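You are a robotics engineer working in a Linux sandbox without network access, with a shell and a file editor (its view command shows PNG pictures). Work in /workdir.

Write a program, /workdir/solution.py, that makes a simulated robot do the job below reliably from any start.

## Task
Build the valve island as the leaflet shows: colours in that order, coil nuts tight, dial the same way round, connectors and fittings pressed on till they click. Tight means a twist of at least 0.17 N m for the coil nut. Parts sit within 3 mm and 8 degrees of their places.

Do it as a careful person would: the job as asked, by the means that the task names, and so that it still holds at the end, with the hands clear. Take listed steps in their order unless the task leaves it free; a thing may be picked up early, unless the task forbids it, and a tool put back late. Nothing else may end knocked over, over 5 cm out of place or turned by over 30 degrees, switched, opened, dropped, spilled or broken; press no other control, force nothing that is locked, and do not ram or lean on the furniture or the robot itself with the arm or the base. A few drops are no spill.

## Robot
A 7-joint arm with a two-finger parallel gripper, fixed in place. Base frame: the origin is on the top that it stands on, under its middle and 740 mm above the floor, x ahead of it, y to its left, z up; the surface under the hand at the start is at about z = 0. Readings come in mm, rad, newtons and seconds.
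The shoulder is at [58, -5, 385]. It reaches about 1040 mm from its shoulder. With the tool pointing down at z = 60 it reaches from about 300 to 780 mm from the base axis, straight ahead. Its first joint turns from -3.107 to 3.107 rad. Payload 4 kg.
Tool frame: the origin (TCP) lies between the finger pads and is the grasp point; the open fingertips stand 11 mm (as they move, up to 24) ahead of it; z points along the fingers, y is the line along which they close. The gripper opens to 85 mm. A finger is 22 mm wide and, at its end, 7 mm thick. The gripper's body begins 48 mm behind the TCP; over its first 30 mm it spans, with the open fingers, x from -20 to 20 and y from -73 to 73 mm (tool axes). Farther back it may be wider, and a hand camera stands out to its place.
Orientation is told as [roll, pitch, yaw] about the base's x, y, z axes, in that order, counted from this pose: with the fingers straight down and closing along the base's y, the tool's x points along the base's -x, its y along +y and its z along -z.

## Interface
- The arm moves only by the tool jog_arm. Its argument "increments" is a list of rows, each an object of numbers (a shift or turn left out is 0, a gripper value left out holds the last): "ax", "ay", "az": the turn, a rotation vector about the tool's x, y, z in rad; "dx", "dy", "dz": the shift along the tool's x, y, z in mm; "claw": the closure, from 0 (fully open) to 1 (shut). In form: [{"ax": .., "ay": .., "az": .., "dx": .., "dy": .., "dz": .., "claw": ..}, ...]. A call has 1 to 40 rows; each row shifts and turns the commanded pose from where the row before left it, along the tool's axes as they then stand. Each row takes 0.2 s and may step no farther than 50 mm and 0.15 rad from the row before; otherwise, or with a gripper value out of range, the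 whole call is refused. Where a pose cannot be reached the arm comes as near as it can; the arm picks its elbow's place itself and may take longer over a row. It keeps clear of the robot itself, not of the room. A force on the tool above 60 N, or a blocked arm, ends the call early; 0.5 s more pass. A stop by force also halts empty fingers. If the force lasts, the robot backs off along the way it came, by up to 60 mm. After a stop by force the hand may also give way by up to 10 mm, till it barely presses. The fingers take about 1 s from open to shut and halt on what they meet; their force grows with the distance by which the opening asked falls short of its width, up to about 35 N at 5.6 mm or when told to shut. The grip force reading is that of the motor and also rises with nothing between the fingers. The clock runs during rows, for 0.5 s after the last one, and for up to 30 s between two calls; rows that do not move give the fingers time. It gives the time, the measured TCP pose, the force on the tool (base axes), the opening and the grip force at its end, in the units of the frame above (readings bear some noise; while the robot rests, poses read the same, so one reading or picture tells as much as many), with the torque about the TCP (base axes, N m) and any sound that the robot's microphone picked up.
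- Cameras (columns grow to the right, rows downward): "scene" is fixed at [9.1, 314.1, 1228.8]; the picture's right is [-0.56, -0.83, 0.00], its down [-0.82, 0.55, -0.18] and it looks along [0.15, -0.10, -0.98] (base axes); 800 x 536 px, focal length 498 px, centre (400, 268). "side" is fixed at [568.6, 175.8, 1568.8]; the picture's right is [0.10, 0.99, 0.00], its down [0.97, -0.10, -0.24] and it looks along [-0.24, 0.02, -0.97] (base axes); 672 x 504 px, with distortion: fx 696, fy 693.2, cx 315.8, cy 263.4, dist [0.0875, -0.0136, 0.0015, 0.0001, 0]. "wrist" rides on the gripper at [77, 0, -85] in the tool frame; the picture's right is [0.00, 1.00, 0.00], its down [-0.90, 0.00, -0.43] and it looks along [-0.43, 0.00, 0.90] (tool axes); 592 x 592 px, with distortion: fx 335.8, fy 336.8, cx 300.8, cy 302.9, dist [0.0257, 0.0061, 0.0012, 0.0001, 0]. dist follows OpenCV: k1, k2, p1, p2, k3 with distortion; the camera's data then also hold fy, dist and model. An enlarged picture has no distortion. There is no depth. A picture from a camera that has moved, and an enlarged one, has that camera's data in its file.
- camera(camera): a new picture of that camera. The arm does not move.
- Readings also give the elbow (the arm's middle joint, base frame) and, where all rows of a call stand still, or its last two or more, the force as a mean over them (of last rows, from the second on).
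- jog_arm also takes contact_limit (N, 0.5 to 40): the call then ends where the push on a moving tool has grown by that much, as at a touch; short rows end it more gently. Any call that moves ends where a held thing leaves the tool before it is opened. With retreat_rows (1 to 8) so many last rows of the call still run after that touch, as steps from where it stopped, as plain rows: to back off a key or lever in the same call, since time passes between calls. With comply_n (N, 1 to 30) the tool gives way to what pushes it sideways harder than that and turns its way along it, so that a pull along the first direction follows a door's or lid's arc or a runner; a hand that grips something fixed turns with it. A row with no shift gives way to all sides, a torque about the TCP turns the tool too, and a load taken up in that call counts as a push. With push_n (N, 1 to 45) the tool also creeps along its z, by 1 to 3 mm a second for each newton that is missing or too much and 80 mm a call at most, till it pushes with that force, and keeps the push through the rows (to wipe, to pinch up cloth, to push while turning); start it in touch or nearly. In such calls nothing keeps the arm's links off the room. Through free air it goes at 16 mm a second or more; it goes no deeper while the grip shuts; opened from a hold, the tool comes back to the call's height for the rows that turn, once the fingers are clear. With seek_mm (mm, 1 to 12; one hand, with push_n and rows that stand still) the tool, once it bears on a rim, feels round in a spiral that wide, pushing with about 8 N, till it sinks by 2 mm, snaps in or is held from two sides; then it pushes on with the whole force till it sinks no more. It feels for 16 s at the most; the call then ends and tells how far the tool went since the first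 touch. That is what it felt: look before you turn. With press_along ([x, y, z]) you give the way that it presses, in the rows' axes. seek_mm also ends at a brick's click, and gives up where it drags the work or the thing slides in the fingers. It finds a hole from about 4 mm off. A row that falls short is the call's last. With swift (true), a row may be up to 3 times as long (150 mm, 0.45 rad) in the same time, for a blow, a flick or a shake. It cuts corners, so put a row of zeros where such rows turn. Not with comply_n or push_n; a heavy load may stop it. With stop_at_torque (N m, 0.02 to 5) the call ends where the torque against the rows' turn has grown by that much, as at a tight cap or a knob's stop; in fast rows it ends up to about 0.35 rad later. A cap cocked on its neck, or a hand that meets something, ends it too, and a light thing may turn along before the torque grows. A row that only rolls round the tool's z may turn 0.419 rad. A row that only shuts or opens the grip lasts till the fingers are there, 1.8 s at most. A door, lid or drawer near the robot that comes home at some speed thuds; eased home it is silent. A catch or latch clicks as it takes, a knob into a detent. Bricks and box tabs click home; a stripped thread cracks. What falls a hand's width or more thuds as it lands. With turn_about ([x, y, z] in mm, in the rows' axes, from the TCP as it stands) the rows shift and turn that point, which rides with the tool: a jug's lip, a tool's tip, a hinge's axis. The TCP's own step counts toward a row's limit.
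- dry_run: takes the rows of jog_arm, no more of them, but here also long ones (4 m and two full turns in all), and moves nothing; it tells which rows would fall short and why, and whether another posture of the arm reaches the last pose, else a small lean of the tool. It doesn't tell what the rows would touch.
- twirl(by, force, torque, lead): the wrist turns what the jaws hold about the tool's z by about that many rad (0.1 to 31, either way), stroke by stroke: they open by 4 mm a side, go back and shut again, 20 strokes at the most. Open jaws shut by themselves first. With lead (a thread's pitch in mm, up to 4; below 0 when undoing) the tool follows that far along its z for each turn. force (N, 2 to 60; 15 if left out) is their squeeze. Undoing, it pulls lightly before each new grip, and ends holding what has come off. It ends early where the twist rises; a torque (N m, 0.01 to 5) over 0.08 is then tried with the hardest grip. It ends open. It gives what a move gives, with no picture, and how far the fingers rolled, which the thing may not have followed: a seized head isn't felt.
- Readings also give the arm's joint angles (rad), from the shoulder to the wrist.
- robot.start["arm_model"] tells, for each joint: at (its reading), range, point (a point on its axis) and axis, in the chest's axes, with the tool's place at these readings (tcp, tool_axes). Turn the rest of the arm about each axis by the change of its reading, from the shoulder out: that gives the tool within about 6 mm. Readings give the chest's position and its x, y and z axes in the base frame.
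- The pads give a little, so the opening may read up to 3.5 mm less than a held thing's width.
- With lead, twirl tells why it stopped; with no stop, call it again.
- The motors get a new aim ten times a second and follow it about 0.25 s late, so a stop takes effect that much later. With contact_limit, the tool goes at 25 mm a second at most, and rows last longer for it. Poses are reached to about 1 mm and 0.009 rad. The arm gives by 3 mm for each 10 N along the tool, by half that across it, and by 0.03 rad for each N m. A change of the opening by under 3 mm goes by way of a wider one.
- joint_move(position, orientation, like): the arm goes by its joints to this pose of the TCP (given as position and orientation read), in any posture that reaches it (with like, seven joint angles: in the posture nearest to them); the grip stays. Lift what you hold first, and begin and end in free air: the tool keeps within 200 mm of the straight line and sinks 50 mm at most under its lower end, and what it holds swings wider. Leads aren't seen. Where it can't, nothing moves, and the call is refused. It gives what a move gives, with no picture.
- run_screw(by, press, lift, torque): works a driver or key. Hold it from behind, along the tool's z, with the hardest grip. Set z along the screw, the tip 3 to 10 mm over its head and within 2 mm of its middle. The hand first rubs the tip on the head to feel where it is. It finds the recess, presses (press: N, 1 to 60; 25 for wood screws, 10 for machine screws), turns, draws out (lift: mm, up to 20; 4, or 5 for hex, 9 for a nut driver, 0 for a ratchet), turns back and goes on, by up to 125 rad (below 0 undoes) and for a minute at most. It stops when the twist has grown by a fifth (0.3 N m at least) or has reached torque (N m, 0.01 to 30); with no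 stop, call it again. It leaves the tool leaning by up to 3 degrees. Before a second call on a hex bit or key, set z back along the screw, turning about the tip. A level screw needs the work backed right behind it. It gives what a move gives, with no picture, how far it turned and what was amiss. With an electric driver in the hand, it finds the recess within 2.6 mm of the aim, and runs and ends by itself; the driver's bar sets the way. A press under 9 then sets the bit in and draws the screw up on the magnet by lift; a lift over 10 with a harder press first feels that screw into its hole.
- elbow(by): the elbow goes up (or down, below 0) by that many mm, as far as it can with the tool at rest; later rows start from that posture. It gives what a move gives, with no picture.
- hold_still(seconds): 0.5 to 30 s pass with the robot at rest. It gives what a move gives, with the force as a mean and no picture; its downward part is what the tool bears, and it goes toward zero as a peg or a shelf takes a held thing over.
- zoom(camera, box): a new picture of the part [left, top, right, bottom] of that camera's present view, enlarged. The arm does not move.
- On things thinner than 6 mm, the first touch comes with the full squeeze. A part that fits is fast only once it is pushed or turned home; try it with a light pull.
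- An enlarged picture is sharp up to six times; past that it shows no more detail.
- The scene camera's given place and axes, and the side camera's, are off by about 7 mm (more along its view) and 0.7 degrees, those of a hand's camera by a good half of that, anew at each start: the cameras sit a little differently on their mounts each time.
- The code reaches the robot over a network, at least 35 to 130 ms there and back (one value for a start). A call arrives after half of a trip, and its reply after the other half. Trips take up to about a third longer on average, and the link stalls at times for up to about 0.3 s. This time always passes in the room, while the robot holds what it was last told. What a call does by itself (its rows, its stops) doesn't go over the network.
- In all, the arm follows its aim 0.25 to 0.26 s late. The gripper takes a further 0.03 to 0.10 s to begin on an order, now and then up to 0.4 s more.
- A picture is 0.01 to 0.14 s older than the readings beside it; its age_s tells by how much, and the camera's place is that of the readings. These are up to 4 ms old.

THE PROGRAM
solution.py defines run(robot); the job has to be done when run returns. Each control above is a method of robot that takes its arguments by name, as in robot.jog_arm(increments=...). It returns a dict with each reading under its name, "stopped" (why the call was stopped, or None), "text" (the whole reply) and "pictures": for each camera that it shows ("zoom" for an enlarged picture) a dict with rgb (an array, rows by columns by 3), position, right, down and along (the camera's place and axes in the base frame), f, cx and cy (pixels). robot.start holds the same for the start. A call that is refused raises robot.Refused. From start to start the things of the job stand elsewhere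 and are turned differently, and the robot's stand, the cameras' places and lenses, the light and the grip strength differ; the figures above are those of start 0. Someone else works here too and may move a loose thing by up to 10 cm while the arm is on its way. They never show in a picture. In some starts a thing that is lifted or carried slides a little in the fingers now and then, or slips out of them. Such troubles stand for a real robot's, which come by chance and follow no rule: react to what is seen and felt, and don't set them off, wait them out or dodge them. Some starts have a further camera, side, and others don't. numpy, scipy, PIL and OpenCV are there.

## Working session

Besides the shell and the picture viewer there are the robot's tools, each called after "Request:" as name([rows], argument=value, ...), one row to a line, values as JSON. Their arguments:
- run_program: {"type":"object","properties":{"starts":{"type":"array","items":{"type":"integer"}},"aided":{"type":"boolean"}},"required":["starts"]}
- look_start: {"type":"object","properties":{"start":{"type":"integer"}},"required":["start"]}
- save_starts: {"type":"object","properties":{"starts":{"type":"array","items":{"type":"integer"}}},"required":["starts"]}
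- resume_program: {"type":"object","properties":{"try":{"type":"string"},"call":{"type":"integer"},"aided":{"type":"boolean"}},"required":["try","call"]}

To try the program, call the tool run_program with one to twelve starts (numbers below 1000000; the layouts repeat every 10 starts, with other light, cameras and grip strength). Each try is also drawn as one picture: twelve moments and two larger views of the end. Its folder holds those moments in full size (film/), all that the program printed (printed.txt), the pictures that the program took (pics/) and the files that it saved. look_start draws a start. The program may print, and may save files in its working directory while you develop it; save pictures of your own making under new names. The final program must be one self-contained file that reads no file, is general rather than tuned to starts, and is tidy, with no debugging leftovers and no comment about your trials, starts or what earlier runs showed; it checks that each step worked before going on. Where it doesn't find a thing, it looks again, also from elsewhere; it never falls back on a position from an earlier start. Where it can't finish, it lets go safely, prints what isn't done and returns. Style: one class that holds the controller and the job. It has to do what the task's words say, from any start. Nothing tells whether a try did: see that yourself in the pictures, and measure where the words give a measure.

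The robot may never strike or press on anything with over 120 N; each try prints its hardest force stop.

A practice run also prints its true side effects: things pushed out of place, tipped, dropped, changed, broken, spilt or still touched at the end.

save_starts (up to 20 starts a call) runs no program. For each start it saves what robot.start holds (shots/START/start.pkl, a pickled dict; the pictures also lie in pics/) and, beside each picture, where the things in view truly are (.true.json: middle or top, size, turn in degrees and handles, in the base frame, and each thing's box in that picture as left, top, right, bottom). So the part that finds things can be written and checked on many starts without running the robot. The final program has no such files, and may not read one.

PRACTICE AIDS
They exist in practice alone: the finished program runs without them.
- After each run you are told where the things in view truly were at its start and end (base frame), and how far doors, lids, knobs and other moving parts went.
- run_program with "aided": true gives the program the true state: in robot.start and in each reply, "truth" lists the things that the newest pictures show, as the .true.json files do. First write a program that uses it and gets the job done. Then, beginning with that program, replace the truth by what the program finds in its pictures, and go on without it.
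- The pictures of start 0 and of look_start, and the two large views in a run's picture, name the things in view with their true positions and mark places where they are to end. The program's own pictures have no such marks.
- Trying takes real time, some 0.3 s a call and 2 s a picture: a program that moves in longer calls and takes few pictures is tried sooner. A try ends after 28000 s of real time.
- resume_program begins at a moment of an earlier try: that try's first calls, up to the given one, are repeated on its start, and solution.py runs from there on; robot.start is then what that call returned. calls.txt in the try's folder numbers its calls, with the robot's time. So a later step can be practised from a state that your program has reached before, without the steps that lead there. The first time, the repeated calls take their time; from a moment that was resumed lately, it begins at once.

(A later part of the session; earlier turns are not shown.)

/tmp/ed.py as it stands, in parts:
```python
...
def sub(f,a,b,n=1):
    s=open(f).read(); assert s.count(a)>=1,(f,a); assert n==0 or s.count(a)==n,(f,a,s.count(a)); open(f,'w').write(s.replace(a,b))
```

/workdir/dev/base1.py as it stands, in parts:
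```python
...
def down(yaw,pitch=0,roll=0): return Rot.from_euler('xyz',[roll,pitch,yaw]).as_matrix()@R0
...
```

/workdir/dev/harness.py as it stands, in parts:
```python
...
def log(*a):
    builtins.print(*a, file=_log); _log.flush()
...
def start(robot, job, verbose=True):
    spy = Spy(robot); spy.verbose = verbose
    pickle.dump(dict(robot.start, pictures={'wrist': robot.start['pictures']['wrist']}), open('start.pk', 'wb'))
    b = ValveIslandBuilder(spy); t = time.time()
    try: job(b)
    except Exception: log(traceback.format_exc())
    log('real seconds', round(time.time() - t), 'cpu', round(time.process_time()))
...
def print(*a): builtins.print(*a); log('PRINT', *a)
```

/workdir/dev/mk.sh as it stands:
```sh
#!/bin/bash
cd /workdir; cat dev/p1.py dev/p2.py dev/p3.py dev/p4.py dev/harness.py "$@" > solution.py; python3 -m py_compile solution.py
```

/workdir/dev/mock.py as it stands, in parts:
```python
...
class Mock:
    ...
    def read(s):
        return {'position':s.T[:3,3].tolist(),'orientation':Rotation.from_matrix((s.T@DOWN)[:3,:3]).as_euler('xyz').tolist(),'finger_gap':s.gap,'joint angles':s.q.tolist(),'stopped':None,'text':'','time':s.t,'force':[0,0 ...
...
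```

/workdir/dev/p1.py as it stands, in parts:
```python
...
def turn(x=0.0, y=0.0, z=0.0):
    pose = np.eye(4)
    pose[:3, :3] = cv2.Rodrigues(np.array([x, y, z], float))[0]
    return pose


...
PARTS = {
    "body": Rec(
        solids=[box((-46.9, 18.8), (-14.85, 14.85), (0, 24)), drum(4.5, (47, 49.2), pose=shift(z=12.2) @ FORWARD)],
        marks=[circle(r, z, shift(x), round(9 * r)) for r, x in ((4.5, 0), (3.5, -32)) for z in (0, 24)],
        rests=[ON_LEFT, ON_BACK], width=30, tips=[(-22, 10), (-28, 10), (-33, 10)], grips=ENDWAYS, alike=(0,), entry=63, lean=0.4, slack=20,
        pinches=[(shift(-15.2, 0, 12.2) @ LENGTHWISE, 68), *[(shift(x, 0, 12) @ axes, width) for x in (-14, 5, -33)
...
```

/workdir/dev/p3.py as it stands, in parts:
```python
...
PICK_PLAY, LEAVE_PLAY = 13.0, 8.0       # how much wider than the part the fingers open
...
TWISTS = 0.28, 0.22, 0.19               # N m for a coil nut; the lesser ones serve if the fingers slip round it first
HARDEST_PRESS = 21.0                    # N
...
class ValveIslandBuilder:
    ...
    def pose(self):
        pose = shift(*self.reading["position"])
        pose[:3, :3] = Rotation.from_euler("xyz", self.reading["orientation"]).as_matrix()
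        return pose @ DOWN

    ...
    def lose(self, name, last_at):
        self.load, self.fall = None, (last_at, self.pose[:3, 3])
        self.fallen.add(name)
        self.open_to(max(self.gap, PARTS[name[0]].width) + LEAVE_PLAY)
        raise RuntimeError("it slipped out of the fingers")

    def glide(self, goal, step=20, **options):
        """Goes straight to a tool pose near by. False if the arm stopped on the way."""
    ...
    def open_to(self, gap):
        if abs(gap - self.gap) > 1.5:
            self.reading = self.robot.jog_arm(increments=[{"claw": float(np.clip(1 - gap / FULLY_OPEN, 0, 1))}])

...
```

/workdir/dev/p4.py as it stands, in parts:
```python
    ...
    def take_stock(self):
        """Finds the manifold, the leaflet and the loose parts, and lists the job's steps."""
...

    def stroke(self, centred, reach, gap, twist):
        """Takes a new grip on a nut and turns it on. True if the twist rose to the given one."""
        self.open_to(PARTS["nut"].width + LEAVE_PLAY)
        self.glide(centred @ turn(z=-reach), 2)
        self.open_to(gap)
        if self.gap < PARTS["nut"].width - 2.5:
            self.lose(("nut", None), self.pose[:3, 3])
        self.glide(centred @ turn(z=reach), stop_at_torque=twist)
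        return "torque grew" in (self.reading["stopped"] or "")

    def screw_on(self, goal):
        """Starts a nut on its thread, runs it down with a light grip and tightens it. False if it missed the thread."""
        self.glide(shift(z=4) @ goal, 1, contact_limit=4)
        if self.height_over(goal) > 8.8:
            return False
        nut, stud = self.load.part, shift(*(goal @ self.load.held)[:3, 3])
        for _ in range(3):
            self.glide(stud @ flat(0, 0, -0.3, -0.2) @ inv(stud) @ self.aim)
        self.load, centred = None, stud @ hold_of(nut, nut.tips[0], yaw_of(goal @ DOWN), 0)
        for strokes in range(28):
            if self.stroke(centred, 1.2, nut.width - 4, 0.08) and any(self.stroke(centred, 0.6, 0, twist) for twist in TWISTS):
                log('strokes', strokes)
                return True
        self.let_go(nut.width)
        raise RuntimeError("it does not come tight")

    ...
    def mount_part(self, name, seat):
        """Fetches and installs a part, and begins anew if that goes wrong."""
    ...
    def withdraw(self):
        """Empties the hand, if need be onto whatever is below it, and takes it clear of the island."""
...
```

```bash
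cd /workdir; cat dev/p3.py; cat dev/harness.py
```

```text
# ---------------------------------------------------------------- the controller and the job

HOVER = 60.0                            # how far from a part the hand stops for a look
APPROACH = 18.0                         # how far over a stud, plug or nipple a part is brought
PICK_PLAY, LEAVE_PLAY = 13.0, 8.0       # how much wider than the part the fingers open
GOOD_MATCH = 0.5                        # the share of a part's edges that a picture has to show
TWISTS = 0.28, 0.22, 0.19               # N m for a coil nut; the lesser ones serve if the fingers slip round it first
HARDEST_PRESS = 21.0                    # N
UNSEEN = box((-200, 900), (-900, 900), (0, 280))
# Side, distance and turn of the hand from which the manifold's ports are sighted, and how far along their row it aims.
SIGHTINGS = [((-0.4, 0.2, 1), 230, 2.4, -70), ((0.1, -0.6, 1), 200, 1.6, -50), ((0, -0.2, 1), 290, 0.8, -130),
             ((0.5, 0, 1), 200, 0, 60), ((0, 0, 1), 190, 0, -50), ((0.2, 0.3, 1), 290, -0.8, 130),
             ((0.1, 0.6, 1), 200, -1.6, 50), ((-0.1, 0, 1), 250, -2.2, 90)]
# Each round of a search: the turn of its survey, the side from which things are inspected, and how unlike they may look.
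SEARCHES = [(None, (0, 0, 1), 3), (0.25, (0.3, 0.2, 1), 4.5), (-0.25, (-0.1, -0.35, 1), 7), (0.1, (0, 0, 1), 13)]
PAGE_SIDE = (-0.45, 0, 0.9)             # whence the leaflet is looked at
# Places within easy reach where a part might be set down.
HANDY_SPOTS = np.array([SHOULDER * (1, 1, 0) + radius * np.array([np.cos(bearing), np.sin(bearing), 0])
                        for radius in (400, 440, 360, 480, 520) for bearing in np.arange(-13, 13) * 0.1])


class ValveIslandBuilder:
    """Every step raises RuntimeError, with the reason, if it did not work."""

    def __init__(self, robot):
        self.robot, self.reading = robot, robot.start
        self.lens = robot.start["pictures"]["wrist"]
        self.mount = inv(self.pose) @ frame(*[self.lens[key] for key in ("right", "down", "along", "position")])
        self.arm = arm_of(robot.start)
        self.aim = self.pose            # the pose that the arm was last told to take
        self.island = None
        self.unseen, self.leaflet, self.walls = [UNSEEN], [], []
        self.mounted = []               # the solids of the manifold and of the parts on it
        self.steps = []                 # the name and the seat of each part that is still to be mounted
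        self.things = []                # what lies loose
        self.on_table = np.zeros(len(HANDY_SPOTS), bool)
        self.load = None                # the held part, its width and its pose in the tool frame
        self.fall = None                # the stretch of the way on which a part has left the fingers
        self.fallen = set()             # the names of parts that may not stand upright

    # ------------------------------------------------------------ moving

    @property
    def pose(self):
        pose = shift(*self.reading["position"])
        pose[:3, :3] = Rotation.from_euler("xyz", self.reading["orientation"]).as_matrix()
        return pose @ DOWN

    @property
    def gap(self):
        return self.reading["finger_gap"]

    @property
    def fixtures(self):
        return STAND + self.leaflet + self.walls + self.mounted

    @property
    def finished(self):
        """The solids that the island will have gained in the end."""
        return [moved(solid, seat) for name, seat in self.steps for solid in PARTS[name[0]].solids]

    def obstacles(self, without=None):
        return self.fixtures + self.unseen + [solid for thing in self.things if thing is not without for solid in thing.solids]

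    def check_load(self):
        """Notes where a part has left the fingers, so that it is looked for there."""
        if self.load is None:
            return
        if self.gap < 6 or "left the" in (self.reading["stopped"] or ""):
            self.lose(self.load.name, self.load.last_at)
        self.load.last_at = self.pose[:3, 3]

    def lose(self, name, last_at):
        self.load, self.fall = None, (last_at, self.pose[:3, 3])
        self.fallen.add(name)
        self.open_to(max(self.gap, PARTS[name[0]].width) + LEAVE_PLAY)
        raise RuntimeError("it slipped out of the fingers")

    def glide(self, goal, step=20, **options):
        """Goes straight to a tool pose near by. False if the arm stopped on the way."""
        poses = straight(self.aim, goal, step)
        steps = [inv(a) @ b for a, b in zip([self.aim] + poses, poses)]
        rows = [dict(zip(("dx", "dy", "dz", "ax", "ay", "az"), map(float, [*step[:3, 3], *rotvec(step)]))) for step in steps]
        for first in range(0, len(rows), 40):
            self.reading = self.robot.jog_arm(increments=rows[first:first + 40], **options)
            self.aim = self.pose if self.reading["stopped"] else poses[min(first + 40, len(poses)) - 1]
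            self.check_load()
            if self.reading["stopped"]:
                return False
        return True

    def rest(self):
        self.reading = self.robot.hold_still(seconds=0.5)
        self.check_load()

    def open_to(self, gap):
        if abs(gap - self.gap) > 1.5:
            self.reading = self.robot.jog_arm(increments=[{"claw": float(np.clip(1 - gap / FULLY_OPEN, 0, 1))}])

    def room_at(self, pose, solids, gap=None):
        """How far the hand and its load would be from the table and from solids."""
        points = hand_points(round(gap or self.gap), False)
        if self.load is not None:
            points = np.vstack([points, carry(self.load.held, self.load.part.points)])
        points = carry(pose, points)
        return min(clearance(points, solids), points[:, 2].min())

    def raised(self, joints, height):
        """A posture like the given one with the tool lifted to a height, as a list of one or none."""
        pose = tool_at(self.arm, joints)[0]
        outward = (wrist_at(pose) - SHOULDER)[:2]
        for out in (0, 12, 30, -30, 60, 100) if pose[2, 3] < height - 15 else ():
            lifted = posture_for(self.arm, shift(*outward / norm(outward) * out, height - pose[2, 3]) @ pose, joints)
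            if lifted is not None:
                return [lifted]
        return []

    def ways_to(self, goal, gap=None):
        """The postures of each free way to a tool pose, the lowest way first."""
        solids, first, last = self.obstacles(), np.array(self.reading["joint angles"]), posture_for(self.arm, goal)
        ends = [(pose, self.room_at(pose, solids, gap) - 3) for pose in (self.pose, goal)]
        mast_margin = 18 if clear_of_mast(first, self.pose, 20) else -LINK_RADIUS

        def free(start, end, margin):
            for joints in np.linspace(start, end, int(np.abs(end - start).max() / 0.06) + 3)[1:]:
                pose = tool_at(self.arm, joints)[0]
                needed = min(margin, *[room + 0.15 * apart(pose, at)[0] for at, room in ends])
                if not clear_of_mast(joints, pose, mast_margin) or self.room_at(pose, solids, gap) < needed:
                    return False
            return True

        heights = (0, 90, 130, 170, 210, 260, 320, 380) if last is not None else ()
        for margin, detour, height in product((24, 9), (False, True), heights):
            stops = [first, *self.raised(first, height), *self.raised(last, height), last]
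            if detour:
                bearing = np.clip((first[0] + last[0]) / 2, -1.2, 0.7)
                middle = self.raised(upright_posture(over_table(bearing, 360, 60)), max(height, 90))
                stops = [first, *self.raised(first, height), *middle, *self.raised(last, height), last]
            if all(free(start, end, margin) for start, end in zip(stops, stops[1:])):
                yield [joints for start, end in zip(stops, stops[1:])
                       for joints in np.linspace(start, end, int(np.abs(end - start)[:4].max() / 1.1) + 2)[1:]]

    def can_reach(self, goal, gap=None):
        return any(self.ways_to(goal, gap))

    def travel(self, goal):
        """Goes to a tool pose through free air, with the elbow up."""
        for refusals in range(6):
            way = next(islice(self.ways_to(goal), 2 * refusals, None), None)
            if way is None:
                break
            try:
                for joints in way:
                    self.swing_to(goal if joints is way[-1] else tool_at(self.arm, joints)[0], joints)
                return
            except self.robot.Refused:
                continue
        raise RuntimeError("there is no free way for the arm")

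    def swing_to(self, pose, joints, halvings=3):
        """Goes to a tool pose in a given posture. A swing that the arm refuses is asked for in two halves."""
        angles = Rotation.from_matrix((pose @ DOWN)[:3, :3]).as_euler("xyz")
        try:
            self.reading = self.robot.joint_move(position=pose[:3, 3].tolist(), orientation=angles.tolist(), like=joints.tolist())
        except self.robot.Refused:
            if not halvings:
                raise
            halfway = (joints + self.reading["joint angles"]) / 2
            self.swing_to(tool_at(self.arm, halfway)[0], halfway, halvings - 1)
            self.swing_to(pose, joints, halvings - 1)
        stopped = self.reading["stopped"] or np.greater(apart(self.pose, pose), (6, 0.05)).any()
        self.aim = self.pose if stopped else pose
        self.check_load()
        if stopped:
            raise RuntimeError("the arm was stopped on its way")

    # ------------------------------------------------------------ seeing

    def picture(self):
        return view_of(self.robot.camera(camera="wrist")["pictures"]["wrist"], self.pose, self.mount, self.screens())

    def close_up(self, point, radius):
        """An enlarged view of what lies within a radius of a point."""
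        local = carry(inv(self.pose @ self.mount), point)
        middle = cv2.projectPoints(local, np.zeros(3), np.zeros(3), lens_of(self.lens),
                                   np.array(self.lens.get("dist", np.zeros(5)), float))[0].ravel()
        size = np.array(self.lens["rgb"].shape[1::-1])
        half = np.clip(radius * self.lens["f"] * norm(local) / local[2] ** 2, size.min() / 12, size.min() / 2)
        middle = np.clip(middle, half, size - half)
        reply = self.robot.zoom(camera="wrist", box=[int(edge) for edge in np.r_[middle - half, middle + half]])
        return view_of(reply["pictures"]["zoom"], self.pose, self.mount, self.screens())

    def view_on(self, part, pose):
        """A close view of a part, once the arm is at rest."""
        self.rest()
        return self.close_up(carry(pose, part.middle), part.radius + 9)

    def screens(self):
        """All that may hide a loose thing from the camera."""
        return [moved(solid, self.pose) for solid in fingers(self.gap) + HAND_BODY[:1]] + self.fixtures

    def look_at(self, target, span, side=(0, 0, 1), twist=0.0):
        """Brings the camera to a distance from a target, as nearly on the given side of it as the room allows."""
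        solids, options = self.obstacles(), []
        side = np.divide(side, norm(side))
        facing = shift(*target) @ turn(z=np.arctan2(side[1], side[0])) @ turn(y=np.arccos(side[2]))
        slants = [(0, 0)] + [(slant, bearing) for slant in (0.15, 0.3, 0.5, 0.7) for bearing in np.arange(8) * pi / 4]
        for (slant, bearing), roll, aside, farther in product(slants, np.arange(16) * pi / 8, (0, 0.3), (1, 1.4)):
            eye = facing @ turn(slant * np.cos(bearing), slant * np.sin(bearing)) @ shift(z=span * farther)
            pose = eye @ turn(z=roll) @ DOWN @ turn(x=-aside) @ inv(self.mount)
            joints = upright_posture(pose) if pose[2, 2] < -0.6 else None
            if joints is not None and joints[1] > 0.15 and 0.5 < joints[3] < 2.45 and abs(joints[6]) < 2.7:
                options.append((slant + 0.15 * aside + 0.6 * (farther - 1) + 0.05 * abs(joints[6] - twist), pose, eye[:3, 3]))
        blinds = [solid for solid in self.fixtures if distance(solid, target) > 0]
        for _, pose, eye in sorted(options, key=lambda option: option[0])[:400]:
            if not hidden(blinds, np.array([target]), eye).any() and self.room_at(pose, solids, FULLY_OPEN) > 20 and self.can_reach(pose):
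                self.travel(pose)
                self.open_to(FULLY_OPEN)
                return self.rest()
        raise RuntimeError("there is no place to look from")

    def find_walls(self, view):
        """Takes all that is more than a finger's thickness beyond the table's edges for wall."""
        free = open_table(view, self.walls)
        edges = table_edges(view, beside_table(view, free)[0], free) if free.any() else ()
        walls = [box((far + 7, far + 400), (-1500, 1500), (-20, 1500), turn(z=bearing)) for bearing, far in edges]
        self.walls += walls
        self.things = [thing for thing in self.things if clearance(thing.spot[None], walls) > 7]

    def scan(self, view, known=None):
        """Brings the list of loose things up to date. A known thing is set apart from any that touches it."""
        free = open_table(view, self.walls)
        if free.mean() < 0.02:
            return
        colour, differs = beside_table(view, free)
        bare = cv2.erode((free & ~differs).astype(np.uint8), np.ones((7, 7), np.uint8), borderValue=0)
        self.on_table |= sample(bare, project(view, HANDY_SPOTS[None]))[0] > 0
        self.things = [thing for thing in self.things if not sample(bare, project(view, thing.spot[None, None]))[0, 0]]
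        for thing in self.things:
            thing.blur *= 1.03
        if known is not None:
            corners = project(view, np.vstack([solid.corners for solid in known.solids])).round().astype(np.int32)
            differs = cv2.polylines(differs.astype(np.uint8), [cv2.convexHull(corners)], True, 0, 2) > 0
        for new in find_things(view, colour, differs, free):
            rivals = [old for old in self.things if norm(old.spot - new.spot) < 22 or distance(new.solids[0], old.spot) < 0]
            if all(new.blur < old.blur for old in rivals):
                self.forget(*rivals)
                self.things.append(new)

    def thing_near(self, name, spot, within):
        """Of the things near a spot, the one that is most like the named part, or None."""
        near = [thing for thing in self.things if norm(thing.spot - spot) < within]
        return min(near, key=lambda thing: thing.unlike[name], default=None)

    def forget(self, *things):
        self.things = [known for known in self.things if not any(known is thing for thing in things)]

    # ------------------------------------------------------------ planning a hold

    def room_along(self, start, end, gap, solids):
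        """The room round the hand on a straight way, or None if the arm cannot go it."""
        poses = [start] + straight(start, end, 12)
        if any(upright_posture(pose) is None for pose in poses):
            return None
        points, room = hand_points(round(min(gap, FULLY_OPEN))), 8
        for pose in poses:
            room = clearance(carry(pose, points), solids, room)
            if room < 1.5:
                return None
        if clearance(carry(end, points), self.walls, 12) < 12:
            return None
        postures = [posture_for(self.arm, pose) for pose in (start, end, poses[len(poses) // 2])]
        return None if any(joints is None for joints in postures) else room

    def best_way_round(self, pose, ways, hold, width, solids, rise=None):
        """Cost and tool pose of the best way to take a part at a pose with a hold, or to lower it there; or None."""
        options = []
        for way in ways:
            tool = shift(*pose[:3, 3]) @ turn(z=way) @ shift(*-pose[:3, 3]) @ pose @ hold
            joints = upright_posture(tool)
            if joints is not None and carry(tool, hand_points(round(width), False))[:, 2].min() > 1.5:
                strain = 0.02 * abs(joints[6]) + 0.3 * max(abs(joints[6]) - 2.5, 0) + 10 * max(joints[3] - 2.49, 0)
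                options.append((strain + 0.5 * max(0.7 - joints[3], 0), tool))
        best = None
        for strain, tool in sorted(options, key=lambda option: option[0]):
            if best is not None and strain > best[0]:
                break
            above = tool @ shift(z=-HOVER) if rise is None else shift(z=rise) @ tool
            room = self.room_along(tool, above, width + (PICK_PLAY if rise is None else LEAVE_PLAY), solids)
            if room is not None and (best is None or strain + 0.04 * (8 - room) < best[0]):
                best = strain + 0.04 * (8 - room), tool
        return best

    def seating(self, part, seat, hold, solids):
        """Cost and tool pose of the best way to bring a part into its seat with a hold, or None."""
        if tilt_of(hold @ DOWN) > part.lean:
            return None
        ways = [way for way in part.alike if slack_at(seat @ turn(z=way) @ hold) > part.slack]
        return self.best_way_round(seat, ways, hold, part.width, solids, max(part.entry + APPROACH, 50))

    def plan_hold(self, name, pose, solids, later=()):
        """The tool's poses to pick a part up from a pose and to put it straight into its next seat, or None."""
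        part, seat, best = PARTS[name[0]], next(seat for own, seat in self.steps if own == name), (np.inf, None)
        holds = [(abs(lean) + 0.1 * rank + 0.03 * abs(wrap(way - pi)), hold_of(part, tip, way, lean))
                 for (rank, tip), way, lean in product(enumerate(part.tips), part.grips, np.arange(-8, 9) * 0.04)]
        for cost, hold in sorted(holds, key=lambda option: option[0]):
            if cost > best[0] or tilt_of(pose) > 0.2:
                break
            put = self.seating(part, seat, hold, solids)
            take = put and self.best_way_round(pose, part.alike, hold, part.width, [*solids, *later])
            if take and cost + put[0] + take[0] < best[0]:
                best = cost + put[0] + take[0], (take[1], put[1])
        return best[1]

    def takes(self, part, pose, tilt, solids):
        """Hold, width and rest of each way to take a part from a pose and set it down tilted less than so; upright first."""
        for rest in sorted((rest for rest in part.rests if tilt_of(rest) < tilt), key=tilt_of):
            for hold, width, end in holds_for_moving(part, pose, rest):
                if self.best_way_round(pose, (0,), hold, width, solids):
                    yield hold, width, end

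    def settings(self, part, source, rest, hold, width, solids):
        """The tool's poses to set a part down on free spots within easy reach; near and roomy spots first."""
        around = solids + self.finished
        rooms = [clearance(spot[None] + [[0, 0, 15], [0, 0, 90]], around, 110) for spot in HANDY_SPOTS]
        spots = [(norm(spot - source) - 6 * room, tuple(spot)) for spot, room, seen in zip(HANDY_SPOTS, rooms, self.on_table)
                 if seen and room > part.radius + 28 and norm(spot - source) > 40]
        rest = shift(z=max(0, 2 - carry(rest @ hold, hand_points(round(width), False))[:, 2].min())) @ rest
        for _, spot in sorted(spots)[:24:2]:
            puts = [self.best_way_round(shift(*spot) @ rest, ways, hold, width, solids, 50) for ways in np.reshape(ANY_WAY, (4, -1))]
            yield from (put for _, put in sorted(filter(None, puts), key=lambda option: option[0]))

    def leads_on(self, name, pose, solids):
        """Whether a part could be mounted from a pose, or else be turned more upright."""
        if tilt_of(pose) < 0.2:
            return self.plan_hold(name, pose, solids, self.finished) is not None
        return any(self.takes(PARTS[name[0]], pose, tilt_of(pose) - 0.4, solids))

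    def plan_move(self, thing):
        """A way to pick a thing up and set it down more upright, or else handier: tool pose, width and rest; or None."""
        part, solids = PARTS[thing.name[0]], self.obstacles(thing)
        square = self.takes(part, thing.pose, tilt_of(thing.pose) + 0.6, solids)
        askew = ((hold, width, rest) for hold, width, rest in holds_askew(part, thing.pose)
                 if self.best_way_round(thing.pose, (0,), hold, width, thing.solids + solids))
        for hold, width, rest in chain(islice(square, 60), islice(askew, 60)):
            if (next(self.settings(part, thing.spot, rest, hold, width, solids), None) is not None
                    and self.can_reach(thing.pose @ hold @ shift(z=-HOVER), width + PICK_PLAY)):
                return thing.pose @ hold, width, rest
        return None

    def plan_setting(self):
        """The tool's pose to set the held part down: as meant and with a way on from there if that can be, else as it is."""
        load, solids = self.load, self.obstacles()
        for rest, choosy in ((load.rest, True), (load.rest, False), (resting(load.part, self.pose @ load.held), False)):
            for put in islice(self.settings(load.part, load.source, rest, inv(load.held), load.width, solids), 20):
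                if (not choosy or self.leads_on(load.name, put @ load.held, solids)) and self.can_reach(shift(z=40) @ put):
                    return put
        raise RuntimeError("there is no room to set it down")


# ======== development harness
import builtins, pickle, time, traceback
np.set_printoptions(precision=2, suppress=True, linewidth=220)
_log = open('log.txt', 'w'); _replies = open('replies.pk', 'wb')
def log(*a):
    builtins.print(*a, file=_log); _log.flush()
_view_of = view_of
_last = {}
def view_of(picture, tool, mount, screens=()):
    view = _view_of(picture, tool, mount, screens); view.raw = dict(picture, tool=tool, mount=mount); return view
def keep(view, name, **more):
    pickle.dump(dict(view.raw, **more), open(name + '.pkl', 'wb'))
def show(b, tag=''):
    l = b.reading
    log(tag, 't', l['time'], l['position'], l['orientation'], 'F', l['force'], 'T', l['ft_torque'], 'gap', l['finger_gap'], l['grasp_force'], 'q', l['joint angles'], l['stopped'] or '')
class Spy:
    def __init__(s, robot): s._r = robot; s.n = 0; s.verbose = False; s.truth = None
    def __getattr__(s, k):
        f = getattr(s._r, k)
        if k in ('start', 'Refused') or not callable(f): return f
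        def call(**a):
            s.n += 1
            try: l = f(**a)
            except s._r.Refused as e:
                log('   REFUSED', s.n, k, {x: y for x, y in a.items() if x != 'increments'}, e); raise
            if k in ('camera', 'zoom'): s.truth = l.get('truth')
            pickle.dump((s.n, k, {x: y for x, y in l.items() if x != 'pictures'}), _replies); _replies.flush()
            if 'position' in l:
                extra = [x for x in l['text'].split('\n') if x.split(':')[0] not in ('time', 'position', 'orientation', 'force', 'ft_torque', 'finger_gap', 'grasp_force', 'joint angles', 'elbow', 'chest position', 'chest axes', 'mean force', "joints allow a turn about the tool's z of") and not x.startswith('stopped') and x.strip()]
                opts = {x: (np.round(y, 2).tolist() if not isinstance(y, bool) else y) for x, y in a.items() if x not in ('increments', 'position', 'orientation', 'like')}
                dq = '' if 'like' not in a else f"dq {np.abs(np.array(a['like']) - l['joint angles']).max():.2f}"
                if s.verbose or l['stopped']:
                    log(f'   {s.n} {k} {len(a.get("increments", []))}', opts or '', 't', l['time'], l['position'], l['orientation'], 'F', l['force'], 'T', l['ft_torque'], 'gap', l['finger_gap'], l['grasp_force'], 'q', np.round(l['joint angles'], 2).tolist(), dq, (l['stopped'] or '')[:70], ' | '.join(extra))
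            return l
        return call
def start(robot, job, verbose=True):
    spy = Spy(robot); spy.verbose = verbose
    pickle.dump(dict(robot.start, pictures={'wrist': robot.start['pictures']['wrist']}), open('start.pk', 'wb'))
    b = ValveIslandBuilder(spy); t = time.time()
    try: job(b)
    except Exception: log(traceback.format_exc())
    log('real seconds', round(time.time() - t), 'cpu', round(time.process_time()))
def overlay(view, part, pose, name, screens=(), text=''):
    im = np.ascontiguousarray((255 * (np.clip(np.exp(view.tone) - 6, 0, 255) / 255) ** 0.6).astype(np.uint8)[..., ::-1])
    for u in project(view, shown_edges(part, pose, view)[0]):
        cv2.circle(im, (int(round(u[0])), int(round(u[1]))), 1, (0, 255, 0), -1)
    cv2.putText(im, text, (5, 580), 0, 0.8, (0, 255, 255), 2)
    cv2.imwrite(name + '.jpg', im)
def six(T): return np.r_[T[:3, 3], np.degrees(rotvec(T))]
T0 = time.time(); _n = [0]
def note(b, view, part, pose, tag, share, thing=None):
    name = f"{b.robot.n:04}{tag}"
    pickle.dump(dict(pose=pose, tool=view.tool, mount=b.mount, gap=b.gap, kind=[k for k in PARTS if PARTS[k] is part][0], share=share, island=b.island,
                     screens=view.screens, thing=thing, truth=getattr(b.robot, 'truth', None)), open(name + '.pk', 'wb'))
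    if share < 0.5: overlay(view, part, pose, name, (), f'{name} {share:.2f}')
def print(*a): builtins.print(*a); log('PRINT', *a)
```

```bash
cd /workdir; ls runs | tail -8; for d in runs/032_*; do echo $d; grep -h "^TT" $d/log.txt | awk '{printf "%s | ", $0} END {print ""}' | sed 's/TT //g' | cut -c1-1500; done; cat /tmp/ed.py
```

```text
029_start0
030_start0
031_start21
031_start24
031_start27
032_start58
032_start63
032_start64
runs/032_start58
light stop -144.0 | closed -144.0 21.5 | q 32.6 T 0.057 nut -146.0 | q 31.0 T 0.06 nut -147.0 | q 29.4 T 0.055 nut -147.0 | q 27.2 T 0.035 nut -147.0 | q 26.0 T 0.04 nut -147.0 | q 24.2 T 0.02 nut -147.0 | q 22.3 T -0.03 nut -147.0 | q 20.6 T 0.007 nut -147.0 | q 19.0 T 0.07 nut -147.0 | q 17.3 T 0.062 nut -148.0 | q 15.5 T 0.055 nut -149.0 | q 14.1 T 0.075 nut -150.0 | q 12.1 T 0.095 nut -152.0 | q 10.5 T 0.088 nut -153.0 | q 8.5 T 0.082 nut -155.0 | q 7.2 T 0.085 nut -156.0 | q 5.3 T 0.112 nut -157.0 | q 3.6 T 0.162 nut -159.0 | q 2.0 T 0.13 nut -160.0 | q 0.1 T 0.148 nut -161.0 | q -1.6 T 0.118 nut -161.0 | q -3.3 T 0.13 nut -161.0 | stroke 0.28 False -162.0 | stroke 0.22 True -162.0 | stroke 0.19 True -162.0 | fast False -162.0 | fast False -163.0 | fast False -163.0 | 
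runs/032_start63
light stop -21.0 | closed -21.0 20.7 | q 32.8 T 0.048 nut -21.0 | q 31.1 T 0.022 nut -21.0 | q 29.3 T 0.0 nut -21.0 | q 27.4 T -0.03 nut -21.0 | q 25.9 T 0.052 nut -21.0 | q 24.2 T 0.05 nut -22.0 | q 22.5 T 0.047 nut -24.0 | q 20.8 T 0.042 nut -25.0 | q 19.1 T 0.07 nut -26.0 | q 17.3 T 0.092 nut -28.0 | q 15.5 T 0.048 nut -29.0 | q 13.9 T 0.098 nut -30.0 | q 12.1 T 0.09 nut -32.0 | q 10.5 T 0.09 nut -33.0 | q 8.7 T 0.142 nut -34.0 | q 7.1 T 0.12 nut -35.0 | q 5.3 T 0.098 nut -37.0 | q 3.7 T 0.192 nut -38.0 | q 2.0 T 0.112 nut -38.0 | q 0.1 T 0.095 nut -38.0 | q -1.5 T 0.088 nut -38.0 | q -3.3 T 0.063 nut -38.0 | stroke 0.28 False -38.0 | stroke 0.22 False -39.0 | stroke 0.19 True -39.0 | fast False -39.0 | fast False -40.0 | fast False -40.0 | 
runs/032_start64
light stop 96.0 | closed 96.0 39.5 | q 33.0 T 0.085 nut 94.0 | q 31.3 T -0.042 nut 93.0 | q 29.5 T 0.04 nut 91.0 | q 27.8 T 0.048 nut 90.0 | q 26.1 T -0.015 nut 88.0 | q 24.2 T 0.162 nut 87.0 | q 22.6 T -0.01 nut 88.0 | q 21.1 T -0.118 nut 88.0 | q 19.1 T -0.052 nut 88.0 | q 17.5 T 0.058 nut 89.0 | q 15.8 T 0.01 nut 89.0 | q 14.2 T -0.06 nut 88.0 | q 12.2 T 0.125 nut 87.0 | q 10.7 T 0.092 nut 86.0 | q 8.9 T -0.002 nut 84.0 | q 7.3 T 0.07 nut 83.0 | q 5.7 T 0.02 nut 82.0 | q 4.2 T 0.142 nut 81.0 | q 2.4 T 0.123 nut 80.0 | q 0.6 T 0.17 nut 79.0 | q -1.2 T 0.218 nut 77.0 | q -2.8 T 0.215 nut 76.0 | stroke 0.28 True 74.0 | stroke 0.22 True 74.0 | stroke 0.19 True 74.0 | fast True 73.0 | fast True 72.0 | fast True 85.0 | 
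import re
def sub(f,a,b,n=1):
    s=open(f).read(); assert s.count(a)>=1,(f,a); assert n==0 or s.count(a)==n,(f,a,s.count(a)); open(f,'w').write(s.replace(a,b))
```

```bash
cd /workdir; d=$(ls -d runs/027_start63*); grep -n "strokes" $d/log.txt | head; n=$(grep -n "strokes" $d/log.txt | head -1 | cut -d: -f1); sed -n "$((n-22)),$((n+4))p" $d/log.txt | sed 's/ q \[.*\]  */ /' | cut -c1-260
```

```text
476:strokes 15
586:strokes 15
695:strokes 15
800:strokes 15
   438 jog_arm 1  t 827.7 [302.1, 9.7, 118.7] [0.0, 0.0, -1.937] F [0.2, -0.8, -0.4] T [-0.02, 0.02, 0.0] gap 23.5 8.2 
   439 jog_arm 19 {'stop_at_torque': 0.08} t 832.1 [302.0, 10.2, 118.3] [0.0, 0.0, 1.941] F [0.8, 0.3, 0.4] T [0.0, 0.0, -0.02] gap 23.2 7.1 
   440 jog_arm 1  t 833.0 [301.9, 10.2, 118.3] [0.002, 0.0, 1.941] F [-0.5, 0.3, 0.4] T [-0.02, 0.0, 0.03] gap 31.7 0.0 
   441 jog_arm 19  t 837.4 [302.1, 10.2, 118.8] [-0.003, 0.002, -1.936] F [0.2, -0.5, 0.0] T [-0.01, 0.03, 0.01] gap 31.7 0.0 
   442 jog_arm 1  t 839.0 [301.9, 9.3, 118.7] [-0.002, 0.002, -1.937] F [-0.1, -0.2, 0.0] T [-0.04, -0.02, -0.02] gap 24.1 10.6 
   443 jog_arm 19 {'stop_at_torque': 0.08} t 843.4 [301.8, 10.4, 118.2] [-0.002, -0.003, 1.944] F [0.8, 0.0, 0.1] T [-0.03, -0.01, 0.04] gap 24.1 9.9 
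   444 jog_arm 1  t 844.3 [301.7, 10.4, 118.2] [-0.002, -0.004, 1.94] F [-0.4, 0.5, -0.3] T [-0.01, 0.0, -0.04] gap 31.5 0.0 
   445 jog_arm 19  t 848.7 [302.2, 9.8, 118.4] [0.0, 0.0, -1.941] F [-0.2, -0.3, -0.5] T [0.01, 0.05, 0.02] gap 31.4 0.0 
   446 jog_arm 1  t 849.6 [302.2, 9.8, 118.3] [0.0, 0.0, -1.939] F [0.1, -0.6, 0.7] T [0.01, 0.03, 0.01] gap 23.7 8.2 
   447 jog_arm 19 {'stop_at_torque': 0.08} t 852.6 [302.5, 10.0, 118.1] [0.0, 0.005, 3.019] F [0.5, 0.0, -0.3] T [-0.01, -0.01, 0.02] gap 23.1 7.6 stopped in row 12: the torque grew by the amount asked; the commanded  
   448 jog_arm 1  t 853.5 [302.5, 10.0, 118.0] [0.0, 0.005, 3.019] F [0.1, 0.1, -0.3] T [0.0, -0.03, 0.0] gap 31.5 0.0 
   449 jog_arm 6  t 855.3 [302.1, 10.1, 118.4] [-0.004, 0.002, -2.538] F [0.4, 0.2, -0.4] T [0.0, 0.05, 0.02] gap 31.5 0.1 
   450 jog_arm 1  t 856.2 [302.1, 9.9, 118.4] [-0.004, 0.002, -2.54] F [1.5, -1.3, -0.5] T [0.0, -0.02, -0.04] gap 24.1 20.7 
   451 jog_arm 10 {'stop_at_torque': 0.28} t 859.6 [302.2, 10.0, 118.3] [-0.003, -0.002, 2.541] F [0.0, 0.1, -1.0] T [-0.01, -0.03, 0.14] gap 24.1 20.3 
   452 jog_arm 1  t 860.6 [302.2, 10.0, 118.2] [-0.003, -0.002, 2.541] F [-0.1, 0.7, 0.0] T [0.01, 0.0, 0.03] gap 32.0 0.0 
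   453 jog_arm 10  t 863.1 [301.8, 10.1, 118.5] [-0.001, -0.002, -2.538] F [0.0, 0.8, -0.2] T [0.0, 0.0, 0.01] gap 32.0 0.1 
   454 jog_arm 1  t 864.3 [302.0, 9.8, 118.6] [0.0, -0.002, -2.538] F [0.8, -1.0, 0.2] T [0.08, 0.03, 0.04] gap 23.7 20.9 
   455 jog_arm 10 {'stop_at_torque': 0.22} t 867.7 [301.7, 10.3, 118.4] [-0.003, 0.0, 2.546] F [0.5, -0.1, -0.7] T [0.01, 0.01, 0.12] gap 24.0 20.3 
   456 jog_arm 1  t 868.6 [301.7, 10.3, 118.3] [-0.003, 0.0, 2.545] F [-0.4, 0.3, -0.5] T [-0.01, 0.0, 0.0] gap 31.7 0.0 
   457 jog_arm 10  t 871.2 [301.5, 10.3, 119.0] [-0.002, 0.002, -2.54] F [-0.4, 1.6, -0.3] T [-0.01, -0.02, 0.02] gap 31.7 0.0 
   458 jog_arm 1  t 872.3 [301.7, 9.9, 119.0] [0.0, 0.002, -2.541] F [1.4, -0.9, 0.0] T [-0.09, -0.01, 0.06] gap 23.6 20.7 
   459 jog_arm 10 {'stop_at_torque': 0.19} t 874.4 [301.6, 10.1, 118.9] [-0.002, 0.0, -3.032] F [-0.7, -0.3, -0.6] T [-0.11, 0.01, 0.04] gap 23.4 21.0 stopped in row 6: the torque grew by the amount asked; the commanded p 
strokes 15
fastened True -2.7 [-0.7, -0.3, -0.6]
   460 jog_arm 1  t 875.3 [302.0, 10.0, 118.9] [-0.002, 0.0, -3.032] F [0.2, 0.4, -0.1] T [0.01, 0.0, -0.02] gap 31.7 0.0 
   461 jog_arm 4  t 876.7 [302.3, 10.1, 169.6] [-0.002, 0.002, -3.032] F [0.0, 0.7, 0.6] T [-0.03, -0.01, -0.02] gap 31.7 0.0 
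   462 hold_still 0 {'seconds': 0.5} t 877.8 [302.1, 10.2, 169.2] [-0.002, 0.0, -3.032] F [-0.1, 0.1, 0.4] T [0.0, -0.01, 0.0] gap 31.7 0.1 
```

```bash
cd /workdir; python3 - <<'E'
import glob,re,numpy as np
for d in sorted(glob.glob('runs/027_start*')):
    L=open(d+'/log.txt').read().split('\n')
    light=[float(re.search(r'gap \S+ (\S+)',l).group(1)) for l in L if "'stop_at_torque': 0.08" in l]
    hard=[float(re.search(r'gap \S+ (\S+)',l).group(1)) for l in L if "'stop_at_torque': 0.28" in l]
    if light: print(d[-2:], 'light', np.percentile(light,[5,50,95]).round(1), 'hard', np.round(hard,1), 'ratio', round(np.median(light)/np.median(hard),2))
E
```

```text
60 light [13.  16.2 16.8] hard [34.7 34.7 34.7 34.9] ratio 0.47
61 light [13.2 15.4 17.8] hard [27.5 28.  28.4 27.5] ratio 0.55
62 light [10.  12.1 12.8] hard [25.9 25.8 25.6 26.2] ratio 0.47
63 light [ 6.9  7.8 10.3] hard [20.3 20.9 21.4 20.7] ratio 0.38
64 light [18.1 21.3 22.7] hard [39.7 40.3 39.7 39.5] ratio 0.54
65 light [16.7 20.5 21.5] hard [43.5 43.5 43.6 43.6] ratio 0.47
66 light [17.4 19.4 22.1] hard [39.1 38.8 39.3 39. ] ratio 0.5
67 light [14.3 17.  19.9] hard [30.9 30.5 30.8 30.7] ratio 0.55
68 light [13.2 16.  16.7] hard [33.6 33.9 33.6 33.9] ratio 0.47
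69 light [11.5 13.1 13.9] hard [24.2 23.4 23.5 23.6] ratio 0.56
70 light [12.5 15.2 15.9] hard [32.8 32.7 33.  32.7] ratio 0.46
71 light [13.5 16.  16.8] hard [42.9 42.8 42.6 43.3] ratio 0.37
```

```bash
cd /workdir; cat > /tmp/e.py <<'E'
import sys; sys.path.insert(0,'/tmp')
from ed import sub
f='dev/p4.py'
sub(f,'''    def stroke(self, centred, reach, gap, twist):
        """Takes a new grip on a nut and turns it on. True if the twist rose to the given one."""
        self.open_to(PARTS["nut"].width + LEAVE_PLAY)
        self.glide(centred @ turn(z=-reach), 2)
        self.open_to(gap)
        if self.gap < PARTS["nut"].width - 2.5:
            self.lose(("nut", None), self.pose[:3, 3])
        self.glide(centred @ turn(z=reach), stop_at_torque=twist)
        return "torque grew" in (self.reading["stopped"] or "")
''','''    def stroke(self, centred, reach, squeeze, **limit):
        """Grips a nut anew with a share of the full force and turns it on. True if the twist rose to the limit."""
        width = PARTS["nut"].width
        self.open_to(width + LEAVE_PLAY)
        self.glide(centred @ turn(z=-reach), 2)
        self.open_to(width - PAD_GIVE - FULL_SQUEEZE * squeeze if squeeze < 1 else 0)
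        if self.gap < width - 2.5:
            self.lose(("nut", None), self.pose[:3, 3])
        self.glide(centred @ turn(z=reach), **limit)
        return "torque grew" in (self.reading["stopped"] or "")

    def tighten(self, centred):
        """Tightens a nut that has run down. True if it bore the twist."""
        if not any(self.stroke(centred, 0.6, 1, stop_at_torque=twist) for twist in TWISTS):
            return False
        # A stop by torque ends with a jerk backward, so the last stroke goes on till the fingers slip round the nut.
        self.stroke(centred, 0.4, LAST_GRIP / self.reading["grasp_force"])
        return True
''')
sub(f,'''            if self.stroke(centred, 1.2, nut.width - 4, 0.08) and any(self.stroke(centred, 0.6, 0, twist) for twist in TWISTS):
''','''            if self.stroke(centred, 1.2, 0.46, stop_at_torque=0.08) and self.tighten(centred):
''')
f='dev/p3.py'
sub(f,'''HARDEST_PRESS = 21.0                    # N
''','''LAST_GRIP, HARDEST_PRESS = 30.0, 21.0   # N, on a coil nut and on what is to click
PAD_GIVE, FULL_SQUEEZE = 1.4, 5.6       # by how much less than a part's width the grip begins, and grows to its full force
''')
E
python3 /tmp/e.py
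cat > dev/e10.py <<'E'
def nut_yaw(b):
    b.robot.camera(camera="wrist")
    for t in b.robot.truth or []:
        if isinstance(t, dict) and t.get('name') == 'coil nut' and t['centre'][2] > 60: return t['yaw']
def job(b):
    b.take_stock()
    b.steps = [b.steps[i] for i in (0, 4, 8)] + b.steps
    stroke, tighten = b.stroke, b.tighten
    def probe(centred, reach, squeeze, **limit):
        r = stroke(centred, reach, squeeze, **limit)
        if r or reach < 1: log('TT', round(squeeze, 2), limit.get('stop_at_torque'), r, 'grip', b.reading['grasp_force'], 'T', b.reading['ft_torque'][2], 'nut', nut_yaw(b))
        return r
    def more(centred):
        r = tighten(centred)
        if r:
            b.open_to(31.5); log('TT opened', nut_yaw(b))
            tighten(centred); b.open_to(31.5); log('TT opened', nut_yaw(b))
        return r
    b.stroke, b.tighten = probe, more
    for _ in range(3):
        b.mount_part(*b.steps[0]); b.steps.pop(0)
    b.withdraw()
def run(robot): start(robot, job)
E
dev/mk.sh dev/e10.py
```

```text
(no output)
```

Request:
run_program(starts=[63,62,65,71], aided=true)

```text
start 63: the program ran to its end; ended at 576 s after 301 calls; force stops 0; side effects: none; picture: runs/033_start63/film.png
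truly, at the start (base frame, mm): valve body middle [199.0, 392.0, 12.0], turned 133.0 degrees; solenoid coil middle [247.0, 291.0, 15.0], turned -74.0 degrees; valve body middle [386.0, 63.0, 12.0], turned -42.0 degrees; solenoid coil middle [192.0, 71.0, 15.0], turned -175.0 degrees; valve body middle [133.0, 248.0, 12.0], turned 173.0 degrees; solenoid coil middle [406.0, -101.0, 15.0], turned 147.0 degrees; valve body middle [343.0, 189.0, 12.0], turned 43.0 degrees; solenoid coil middle [458.0, 361.0, 15.0], turned 20.0 degrees; coil nut middle [421.0, -223.0, 7.0], turned -54.0 degrees; coil connector middle [395.0, -313.0, 13.0], turned 6.0 degrees; coil nut middle [163.0, -497.0, 7.0], turned 102.0 degrees; coil connector middle [384.0, -559.0, 13.0], turned 138.0 degrees; coil nut middle [160.0, -290.0, 7.0], turned -49.0 degrees; coil connector middle [333.0, -383.0, 13.0], turned -111.0 degrees; coil nut middle [470.0, -392.0, 7.0], turned 23.0 degrees; coil connector middle [323.0, -638.0, 13.0], turned 3.0 degrees
truly, at the end (base frame, mm): valve body middle [287.0, 10.0, 50.0], turned -90.0 degrees; solenoid coil middle [247.0, 291.0, 15.0], turned -74.0 degrees; valve body middle [386.0, 63.0, 12.0], turned -42.0 degrees; solenoid coil middle [287.0, 10.0, 77.0], turned -90.0 degrees; valve body middle [133.0, 248.0, 12.0], turned 173.0 degrees; solenoid coil middle [406.0, -101.0, 15.0], turned 147.0 degrees; valve body middle [343.0, 189.0, 12.0], turned 43.0 degrees; solenoid coil middle [458.0, 361.0, 15.0], turned 20.0 degrees; coil nut middle [302.0, 10.0, 99.0], turned -39.0 degrees; coil connector middle [395.0, -313.0, 13.0], turned 6.0 degrees; coil nut middle [163.0, -497.0, 7.0], turned 102.0 degrees; coil connector middle [384.0,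 -559.0, 13.0], turned 138.0 degrees; coil nut middle [160.0, -290.0, 7.0], turned -49.0 degrees; coil connector middle [333.0, -383.0, 13.0], turned -111.0 degrees; coil nut middle [470.0, -392.0, 7.0], turned 23.0 degrees; coil connector middle [323.0, -638.0, 13.0], turned 3.0 degrees
blue body: it is no longer where it was seen

start 62: the program ran to its end; ended at 609 s after 315 calls; force stops 0; side effects: none; picture: runs/033_start62/film.png
truly, at the start (base frame, mm): valve body middle [135.0, 571.0, 12.0], turned -140.0 degrees; solenoid coil middle [377.0, 400.0, 15.0], turned -92.0 degrees; valve body middle [374.0, 489.0, 12.0], turned 57.0 degrees; solenoid coil middle [179.0, 403.0, 15.0], turned 6.0 degrees; valve body middle [208.0, 649.0, 12.0], turned -83.0 degrees; solenoid coil middle [559.0, 639.0, 15.0], turned 104.0 degrees; valve body middle [529.0, 447.0, 12.0], turned -50.0 degrees; solenoid coil middle [386.0, 197.0, 15.0], turned 72.0 degrees; coil nut middle [250.0, -146.0, 7.0], turned -127.0 degrees; coil connector middle [363.0, -226.0, 13.0], turned 16.0 degrees; coil nut middle [456.0, -271.0, 7.0], turned -129.0 degrees; coil connector middle [547.0, -243.0, 13.0], turned -93.0 degrees; coil nut middle [250.0, -208.0, 7.0], turned -76.0 degrees; coil connector middle [378.0, 108.0, 13.0], turned -3.0 degrees; coil nut middle [115.0, -276.0, 7.0], turned -43.0 degrees; coil connector middle [145.0, -33.0, 13.0], turned -30.0 degrees
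truly, at the end (base frame, mm): valve body middle [287.0, 310.0, 50.0], turned -90.0 degrees; solenoid coil middle [287.0, 310.0, 77.0], turned -90.0 degrees; valve body middle [374.0, 489.0, 12.0], turned 57.0 degrees; solenoid coil middle [179.0, 403.0, 15.0], turned 6.0 degrees; valve body middle [208.0, 649.0, 12.0], turned -83.0 degrees; solenoid coil middle [559.0, 639.0, 15.0], turned 104.0 degrees; valve body middle [529.0, 447.0, 12.0], turned -50.0 degrees; solenoid coil middle [386.0, 197.0, 15.0], turned 72.0 degrees; coil nut middle [302.0, 310.0, 99.0], turned -144.0 degrees; coil connector middle [363.0, -226.0, 13.0], turned 16.0 degrees; coil nut middle [456.0, -271.0, 7.0], turned -129.0 degrees; coil connector middle [547.0, -243.0, 13.0], turned -93.0 degrees; coil nut middle [250.0, -208.0, 7.0], turned -76.0 degrees; coil connector middle [378.0, 108.0, 13.0], turned -3.0 degrees; coil nut middle [115.0, -276.0, 7.0], turned -43.0 degrees; coil connector middle [145.0, -33.0, 13.0], turned -30.0 degrees
blue body: it slipped out of the fingers

start 65: the program ran to its end; ended at 571 s after 302 calls; force stops 0; side effects: none; picture: runs/033_start65/film.png
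truly, at the start (base frame, mm): valve body middle [111.0, 525.0, 12.0], turned -78.0 degrees; solenoid coil middle [246.0, 516.0, 15.0], turned 9.0 degrees; valve body middle [373.0, 409.0, 12.0], turned -42.0 degrees; solenoid coil middle [482.0, 501.0, 15.0], turned -155.0 degrees; valve body middle [443.0, 257.0, 12.0], turned 31.0 degrees; solenoid coil middle [370.0, 75.0, 15.0], turned -175.0 degrees; solenoid coil middle [247.0, 383.0, 15.0], turned 119.0 degrees; coil nut middle [325.0, -459.0, 7.0], turned -172.0 degrees; coil connector middle [254.0, -219.0, 13.0], turned -6.0 degrees; coil nut middle [209.0, -127.0, 7.0], turned 149.0 degrees; coil connector middle [503.0, -484.0, 13.0], turned -65.0 degrees; coil nut middle [388.0, -392.0, 7.0], turned 132.0 degrees; coil connector middle [159.0, -431.0, 13.0], turned 176.0 degrees; coil nut middle [307.0, -235.0, 7.0], turned -35.0 degrees; coil connector middle [363.0, -256.0, 13.0], turned -24.0 degrees; bronze silencer middle [399.0, -94.0, 17.0], turned -42.0 degrees
truly, at the end (base frame, mm): valve body middle [288.0, 160.0, 50.0], turned -90.0 degrees; solenoid coil middle [246.0, 516.0, 15.0], turned 9.0 degrees; valve body middle [373.0, 409.0, 12.0], turned -42.0 degrees; solenoid coil middle [482.0, 501.0, 15.0], turned -155.0 degrees; valve body middle [443.0, 257.0, 12.0], turned 31.0 degrees; solenoid coil middle [287.0, 160.0, 77.0], turned -90.0 degrees; valve body middle [14.0, 363.0, 12.0], turned -31.0 degrees; solenoid coil middle [247.0, 383.0, 15.0], turned 119.0 degrees; coil nut middle [325.0, -459.0, 7.0], turned -172.0 degrees; coil connector middle [254.0, -219.0, 13.0], turned -6.0 degrees; coil nut middle [302.0, 160.0, 99.0], turned 126.0 degrees; coil connector middle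 [503.0, -484.0, 13.0], turned -65.0 degrees; coil nut middle [388.0, -392.0, 7.0], turned 132.0 degrees; coil connector middle [159.0, -431.0, 13.0], turned 176.0 degrees; coil nut middle [307.0, -235.0, 7.0], turned -35.0 degrees; coil connector middle [363.0, -256.0, 13.0], turned -24.0 degrees
coil: it is no longer where it was seen

start 71: the program ran to its end; ended at 586 s after 305 calls; force stops 0; side effects: none; picture: runs/033_start71/film.png
truly, at the start (base frame, mm): valve body middle [373.0, 597.0, 12.0], turned 51.0 degrees; solenoid coil middle [477.0, 467.0, 15.0], turned 96.0 degrees; valve body middle [271.0, 648.0, 12.0], turned -174.0 degrees; solenoid coil middle [250.0, 409.0, 15.0], turned -45.0 degrees; valve body middle [133.0, 429.0, 12.0], turned -152.0 degrees; solenoid coil middle [317.0, 323.0, 15.0], turned 85.0 degrees; valve body middle [413.0, 178.0, 12.0], turned 111.0 degrees; solenoid coil middle [369.0, 438.0, 15.0], turned 76.0 degrees; coil nut middle [168.0, -311.0, 7.0], turned -113.0 degrees; coil connector middle [463.0, -438.0, 13.0], turned -63.0 degrees; coil nut middle [447.0, -222.0, 7.0], turned 135.0 degrees; coil connector middle [448.0, 3.0, 13.0], turned -91.0 degrees; coil nut middle [260.0, -196.0, 7.0], turned 133.0 degrees; coil connector middle [385.0, -266.0, 13.0], turned 114.0 degrees; coil nut middle [376.0, -324.0, 7.0], turned -31.0 degrees; coil connector middle [147.0, -501.0, 13.0], turned -95.0 degrees
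truly, at the end (base frame, mm): valve body middle [287.0, 210.0, 50.0], turned -90.0 degrees; solenoid coil middle [477.0, 467.0, 15.0], turned 96.0 degrees; valve body middle [271.0, 648.0, 12.0], turned -174.0 degrees; solenoid coil middle [250.0, 409.0, 15.0], turned -45.0 degrees; valve body middle [133.0, 429.0, 12.0], turned -152.0 degrees; solenoid coil middle [287.0, 210.0, 77.0], turned -90.0 degrees; valve body middle [413.0, 178.0, 12.0], turned 111.0 degrees; solenoid coil middle [369.0, 438.0, 15.0], turned 76.0 degrees; coil nut middle [168.0, -311.0, 7.0], turned -113.0 degrees; coil connector middle [463.0, -438.0, 13.0], turned -63.0 degrees; coil nut middle [447.0, -222.0, 7.0], turned 135.0 degrees; coil connector middle [448.0, 3.0, 13.0], turned -91.0 degrees; coil nut middle [302.0, 210.0, 99.0], turned 146.0 degrees; coil connector middle [385.0, -266.0, 13.0], turned 114.0 degrees; coil nut middle [376.0, -324.0, 7.0], turned -31.0 degrees; coil connector middle [147.0, -501.0, 13.0], turned -95.0 degrees
blue body: it slipped out of the fingers
```

```bash
cd /workdir; for d in runs/033_*; do echo $d; grep -h "^TT" $d/log.txt | sed 's/TT //g' | awk '{printf "%s | ", $0} END {print ""}' | cut -c1-1500; grep -c "crack" $d/log.txt; done
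```

```text
runs/033_start62
0.46 0.08 True grip 11.3 T -0.05 nut -126.0 | 1 0.28 False grip 25.4 T -0.03 nut -143.0 | 1 0.22 True grip 25.9 T -0.11 nut -143.0 | 1.16 None False grip 25.8 T 0.08 nut -143.0 | opened -143.0 | 1 0.28 False grip 26.0 T -0.04 nut -143.0 | 1 0.22 True grip 25.0 T 0.0 nut -143.0 | 1.2 None False grip 25.8 T 0.1 nut -144.0 | opened -144.0 | 
0
runs/033_start63
0.46 0.08 True grip 8.5 T -0.07 nut -23.0 | 1 0.28 False grip 20.5 T 0.12 nut -38.0 | 1 0.22 True grip 20.6 T 0.02 nut -38.0 | 1.46 None False grip 20.8 T 0.11 nut -38.0 | opened -38.0 | 1 0.28 False grip 20.6 T 0.13 nut -38.0 | 1 0.22 False grip 20.7 T 0.14 nut -39.0 | 1 0.19 True grip 20.5 T 0.03 nut -39.0 | 1.46 None False grip 20.8 T 0.07 nut -39.0 | opened -39.0 | 
0
runs/033_start65
0.46 0.08 True grip 19.4 T -0.09 nut 149.0 | 1 0.28 True grip 43.2 T -0.28 nut 126.0 | 0.69 None False grip 27.3 T 0.19 nut 126.0 | opened 126.0 | 1 0.28 True grip 43.1 T -0.16 nut 126.0 | 0.7 None False grip 27.3 T 0.15 nut 126.0 | opened 126.0 | 
0
runs/033_start71
0.46 0.08 True grip 16.9 T 0.0 nut 173.0 | 1 0.28 True grip 42.7 T -0.11 nut 146.0 | 0.7 None False grip 23.1 T 0.26 nut 146.0 | opened 146.0 | 1 0.28 True grip 42.4 T -0.13 nut 146.0 | 0.71 None False grip 21.5 T 0.23 nut 146.0 | opened 146.0 | 
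0
```

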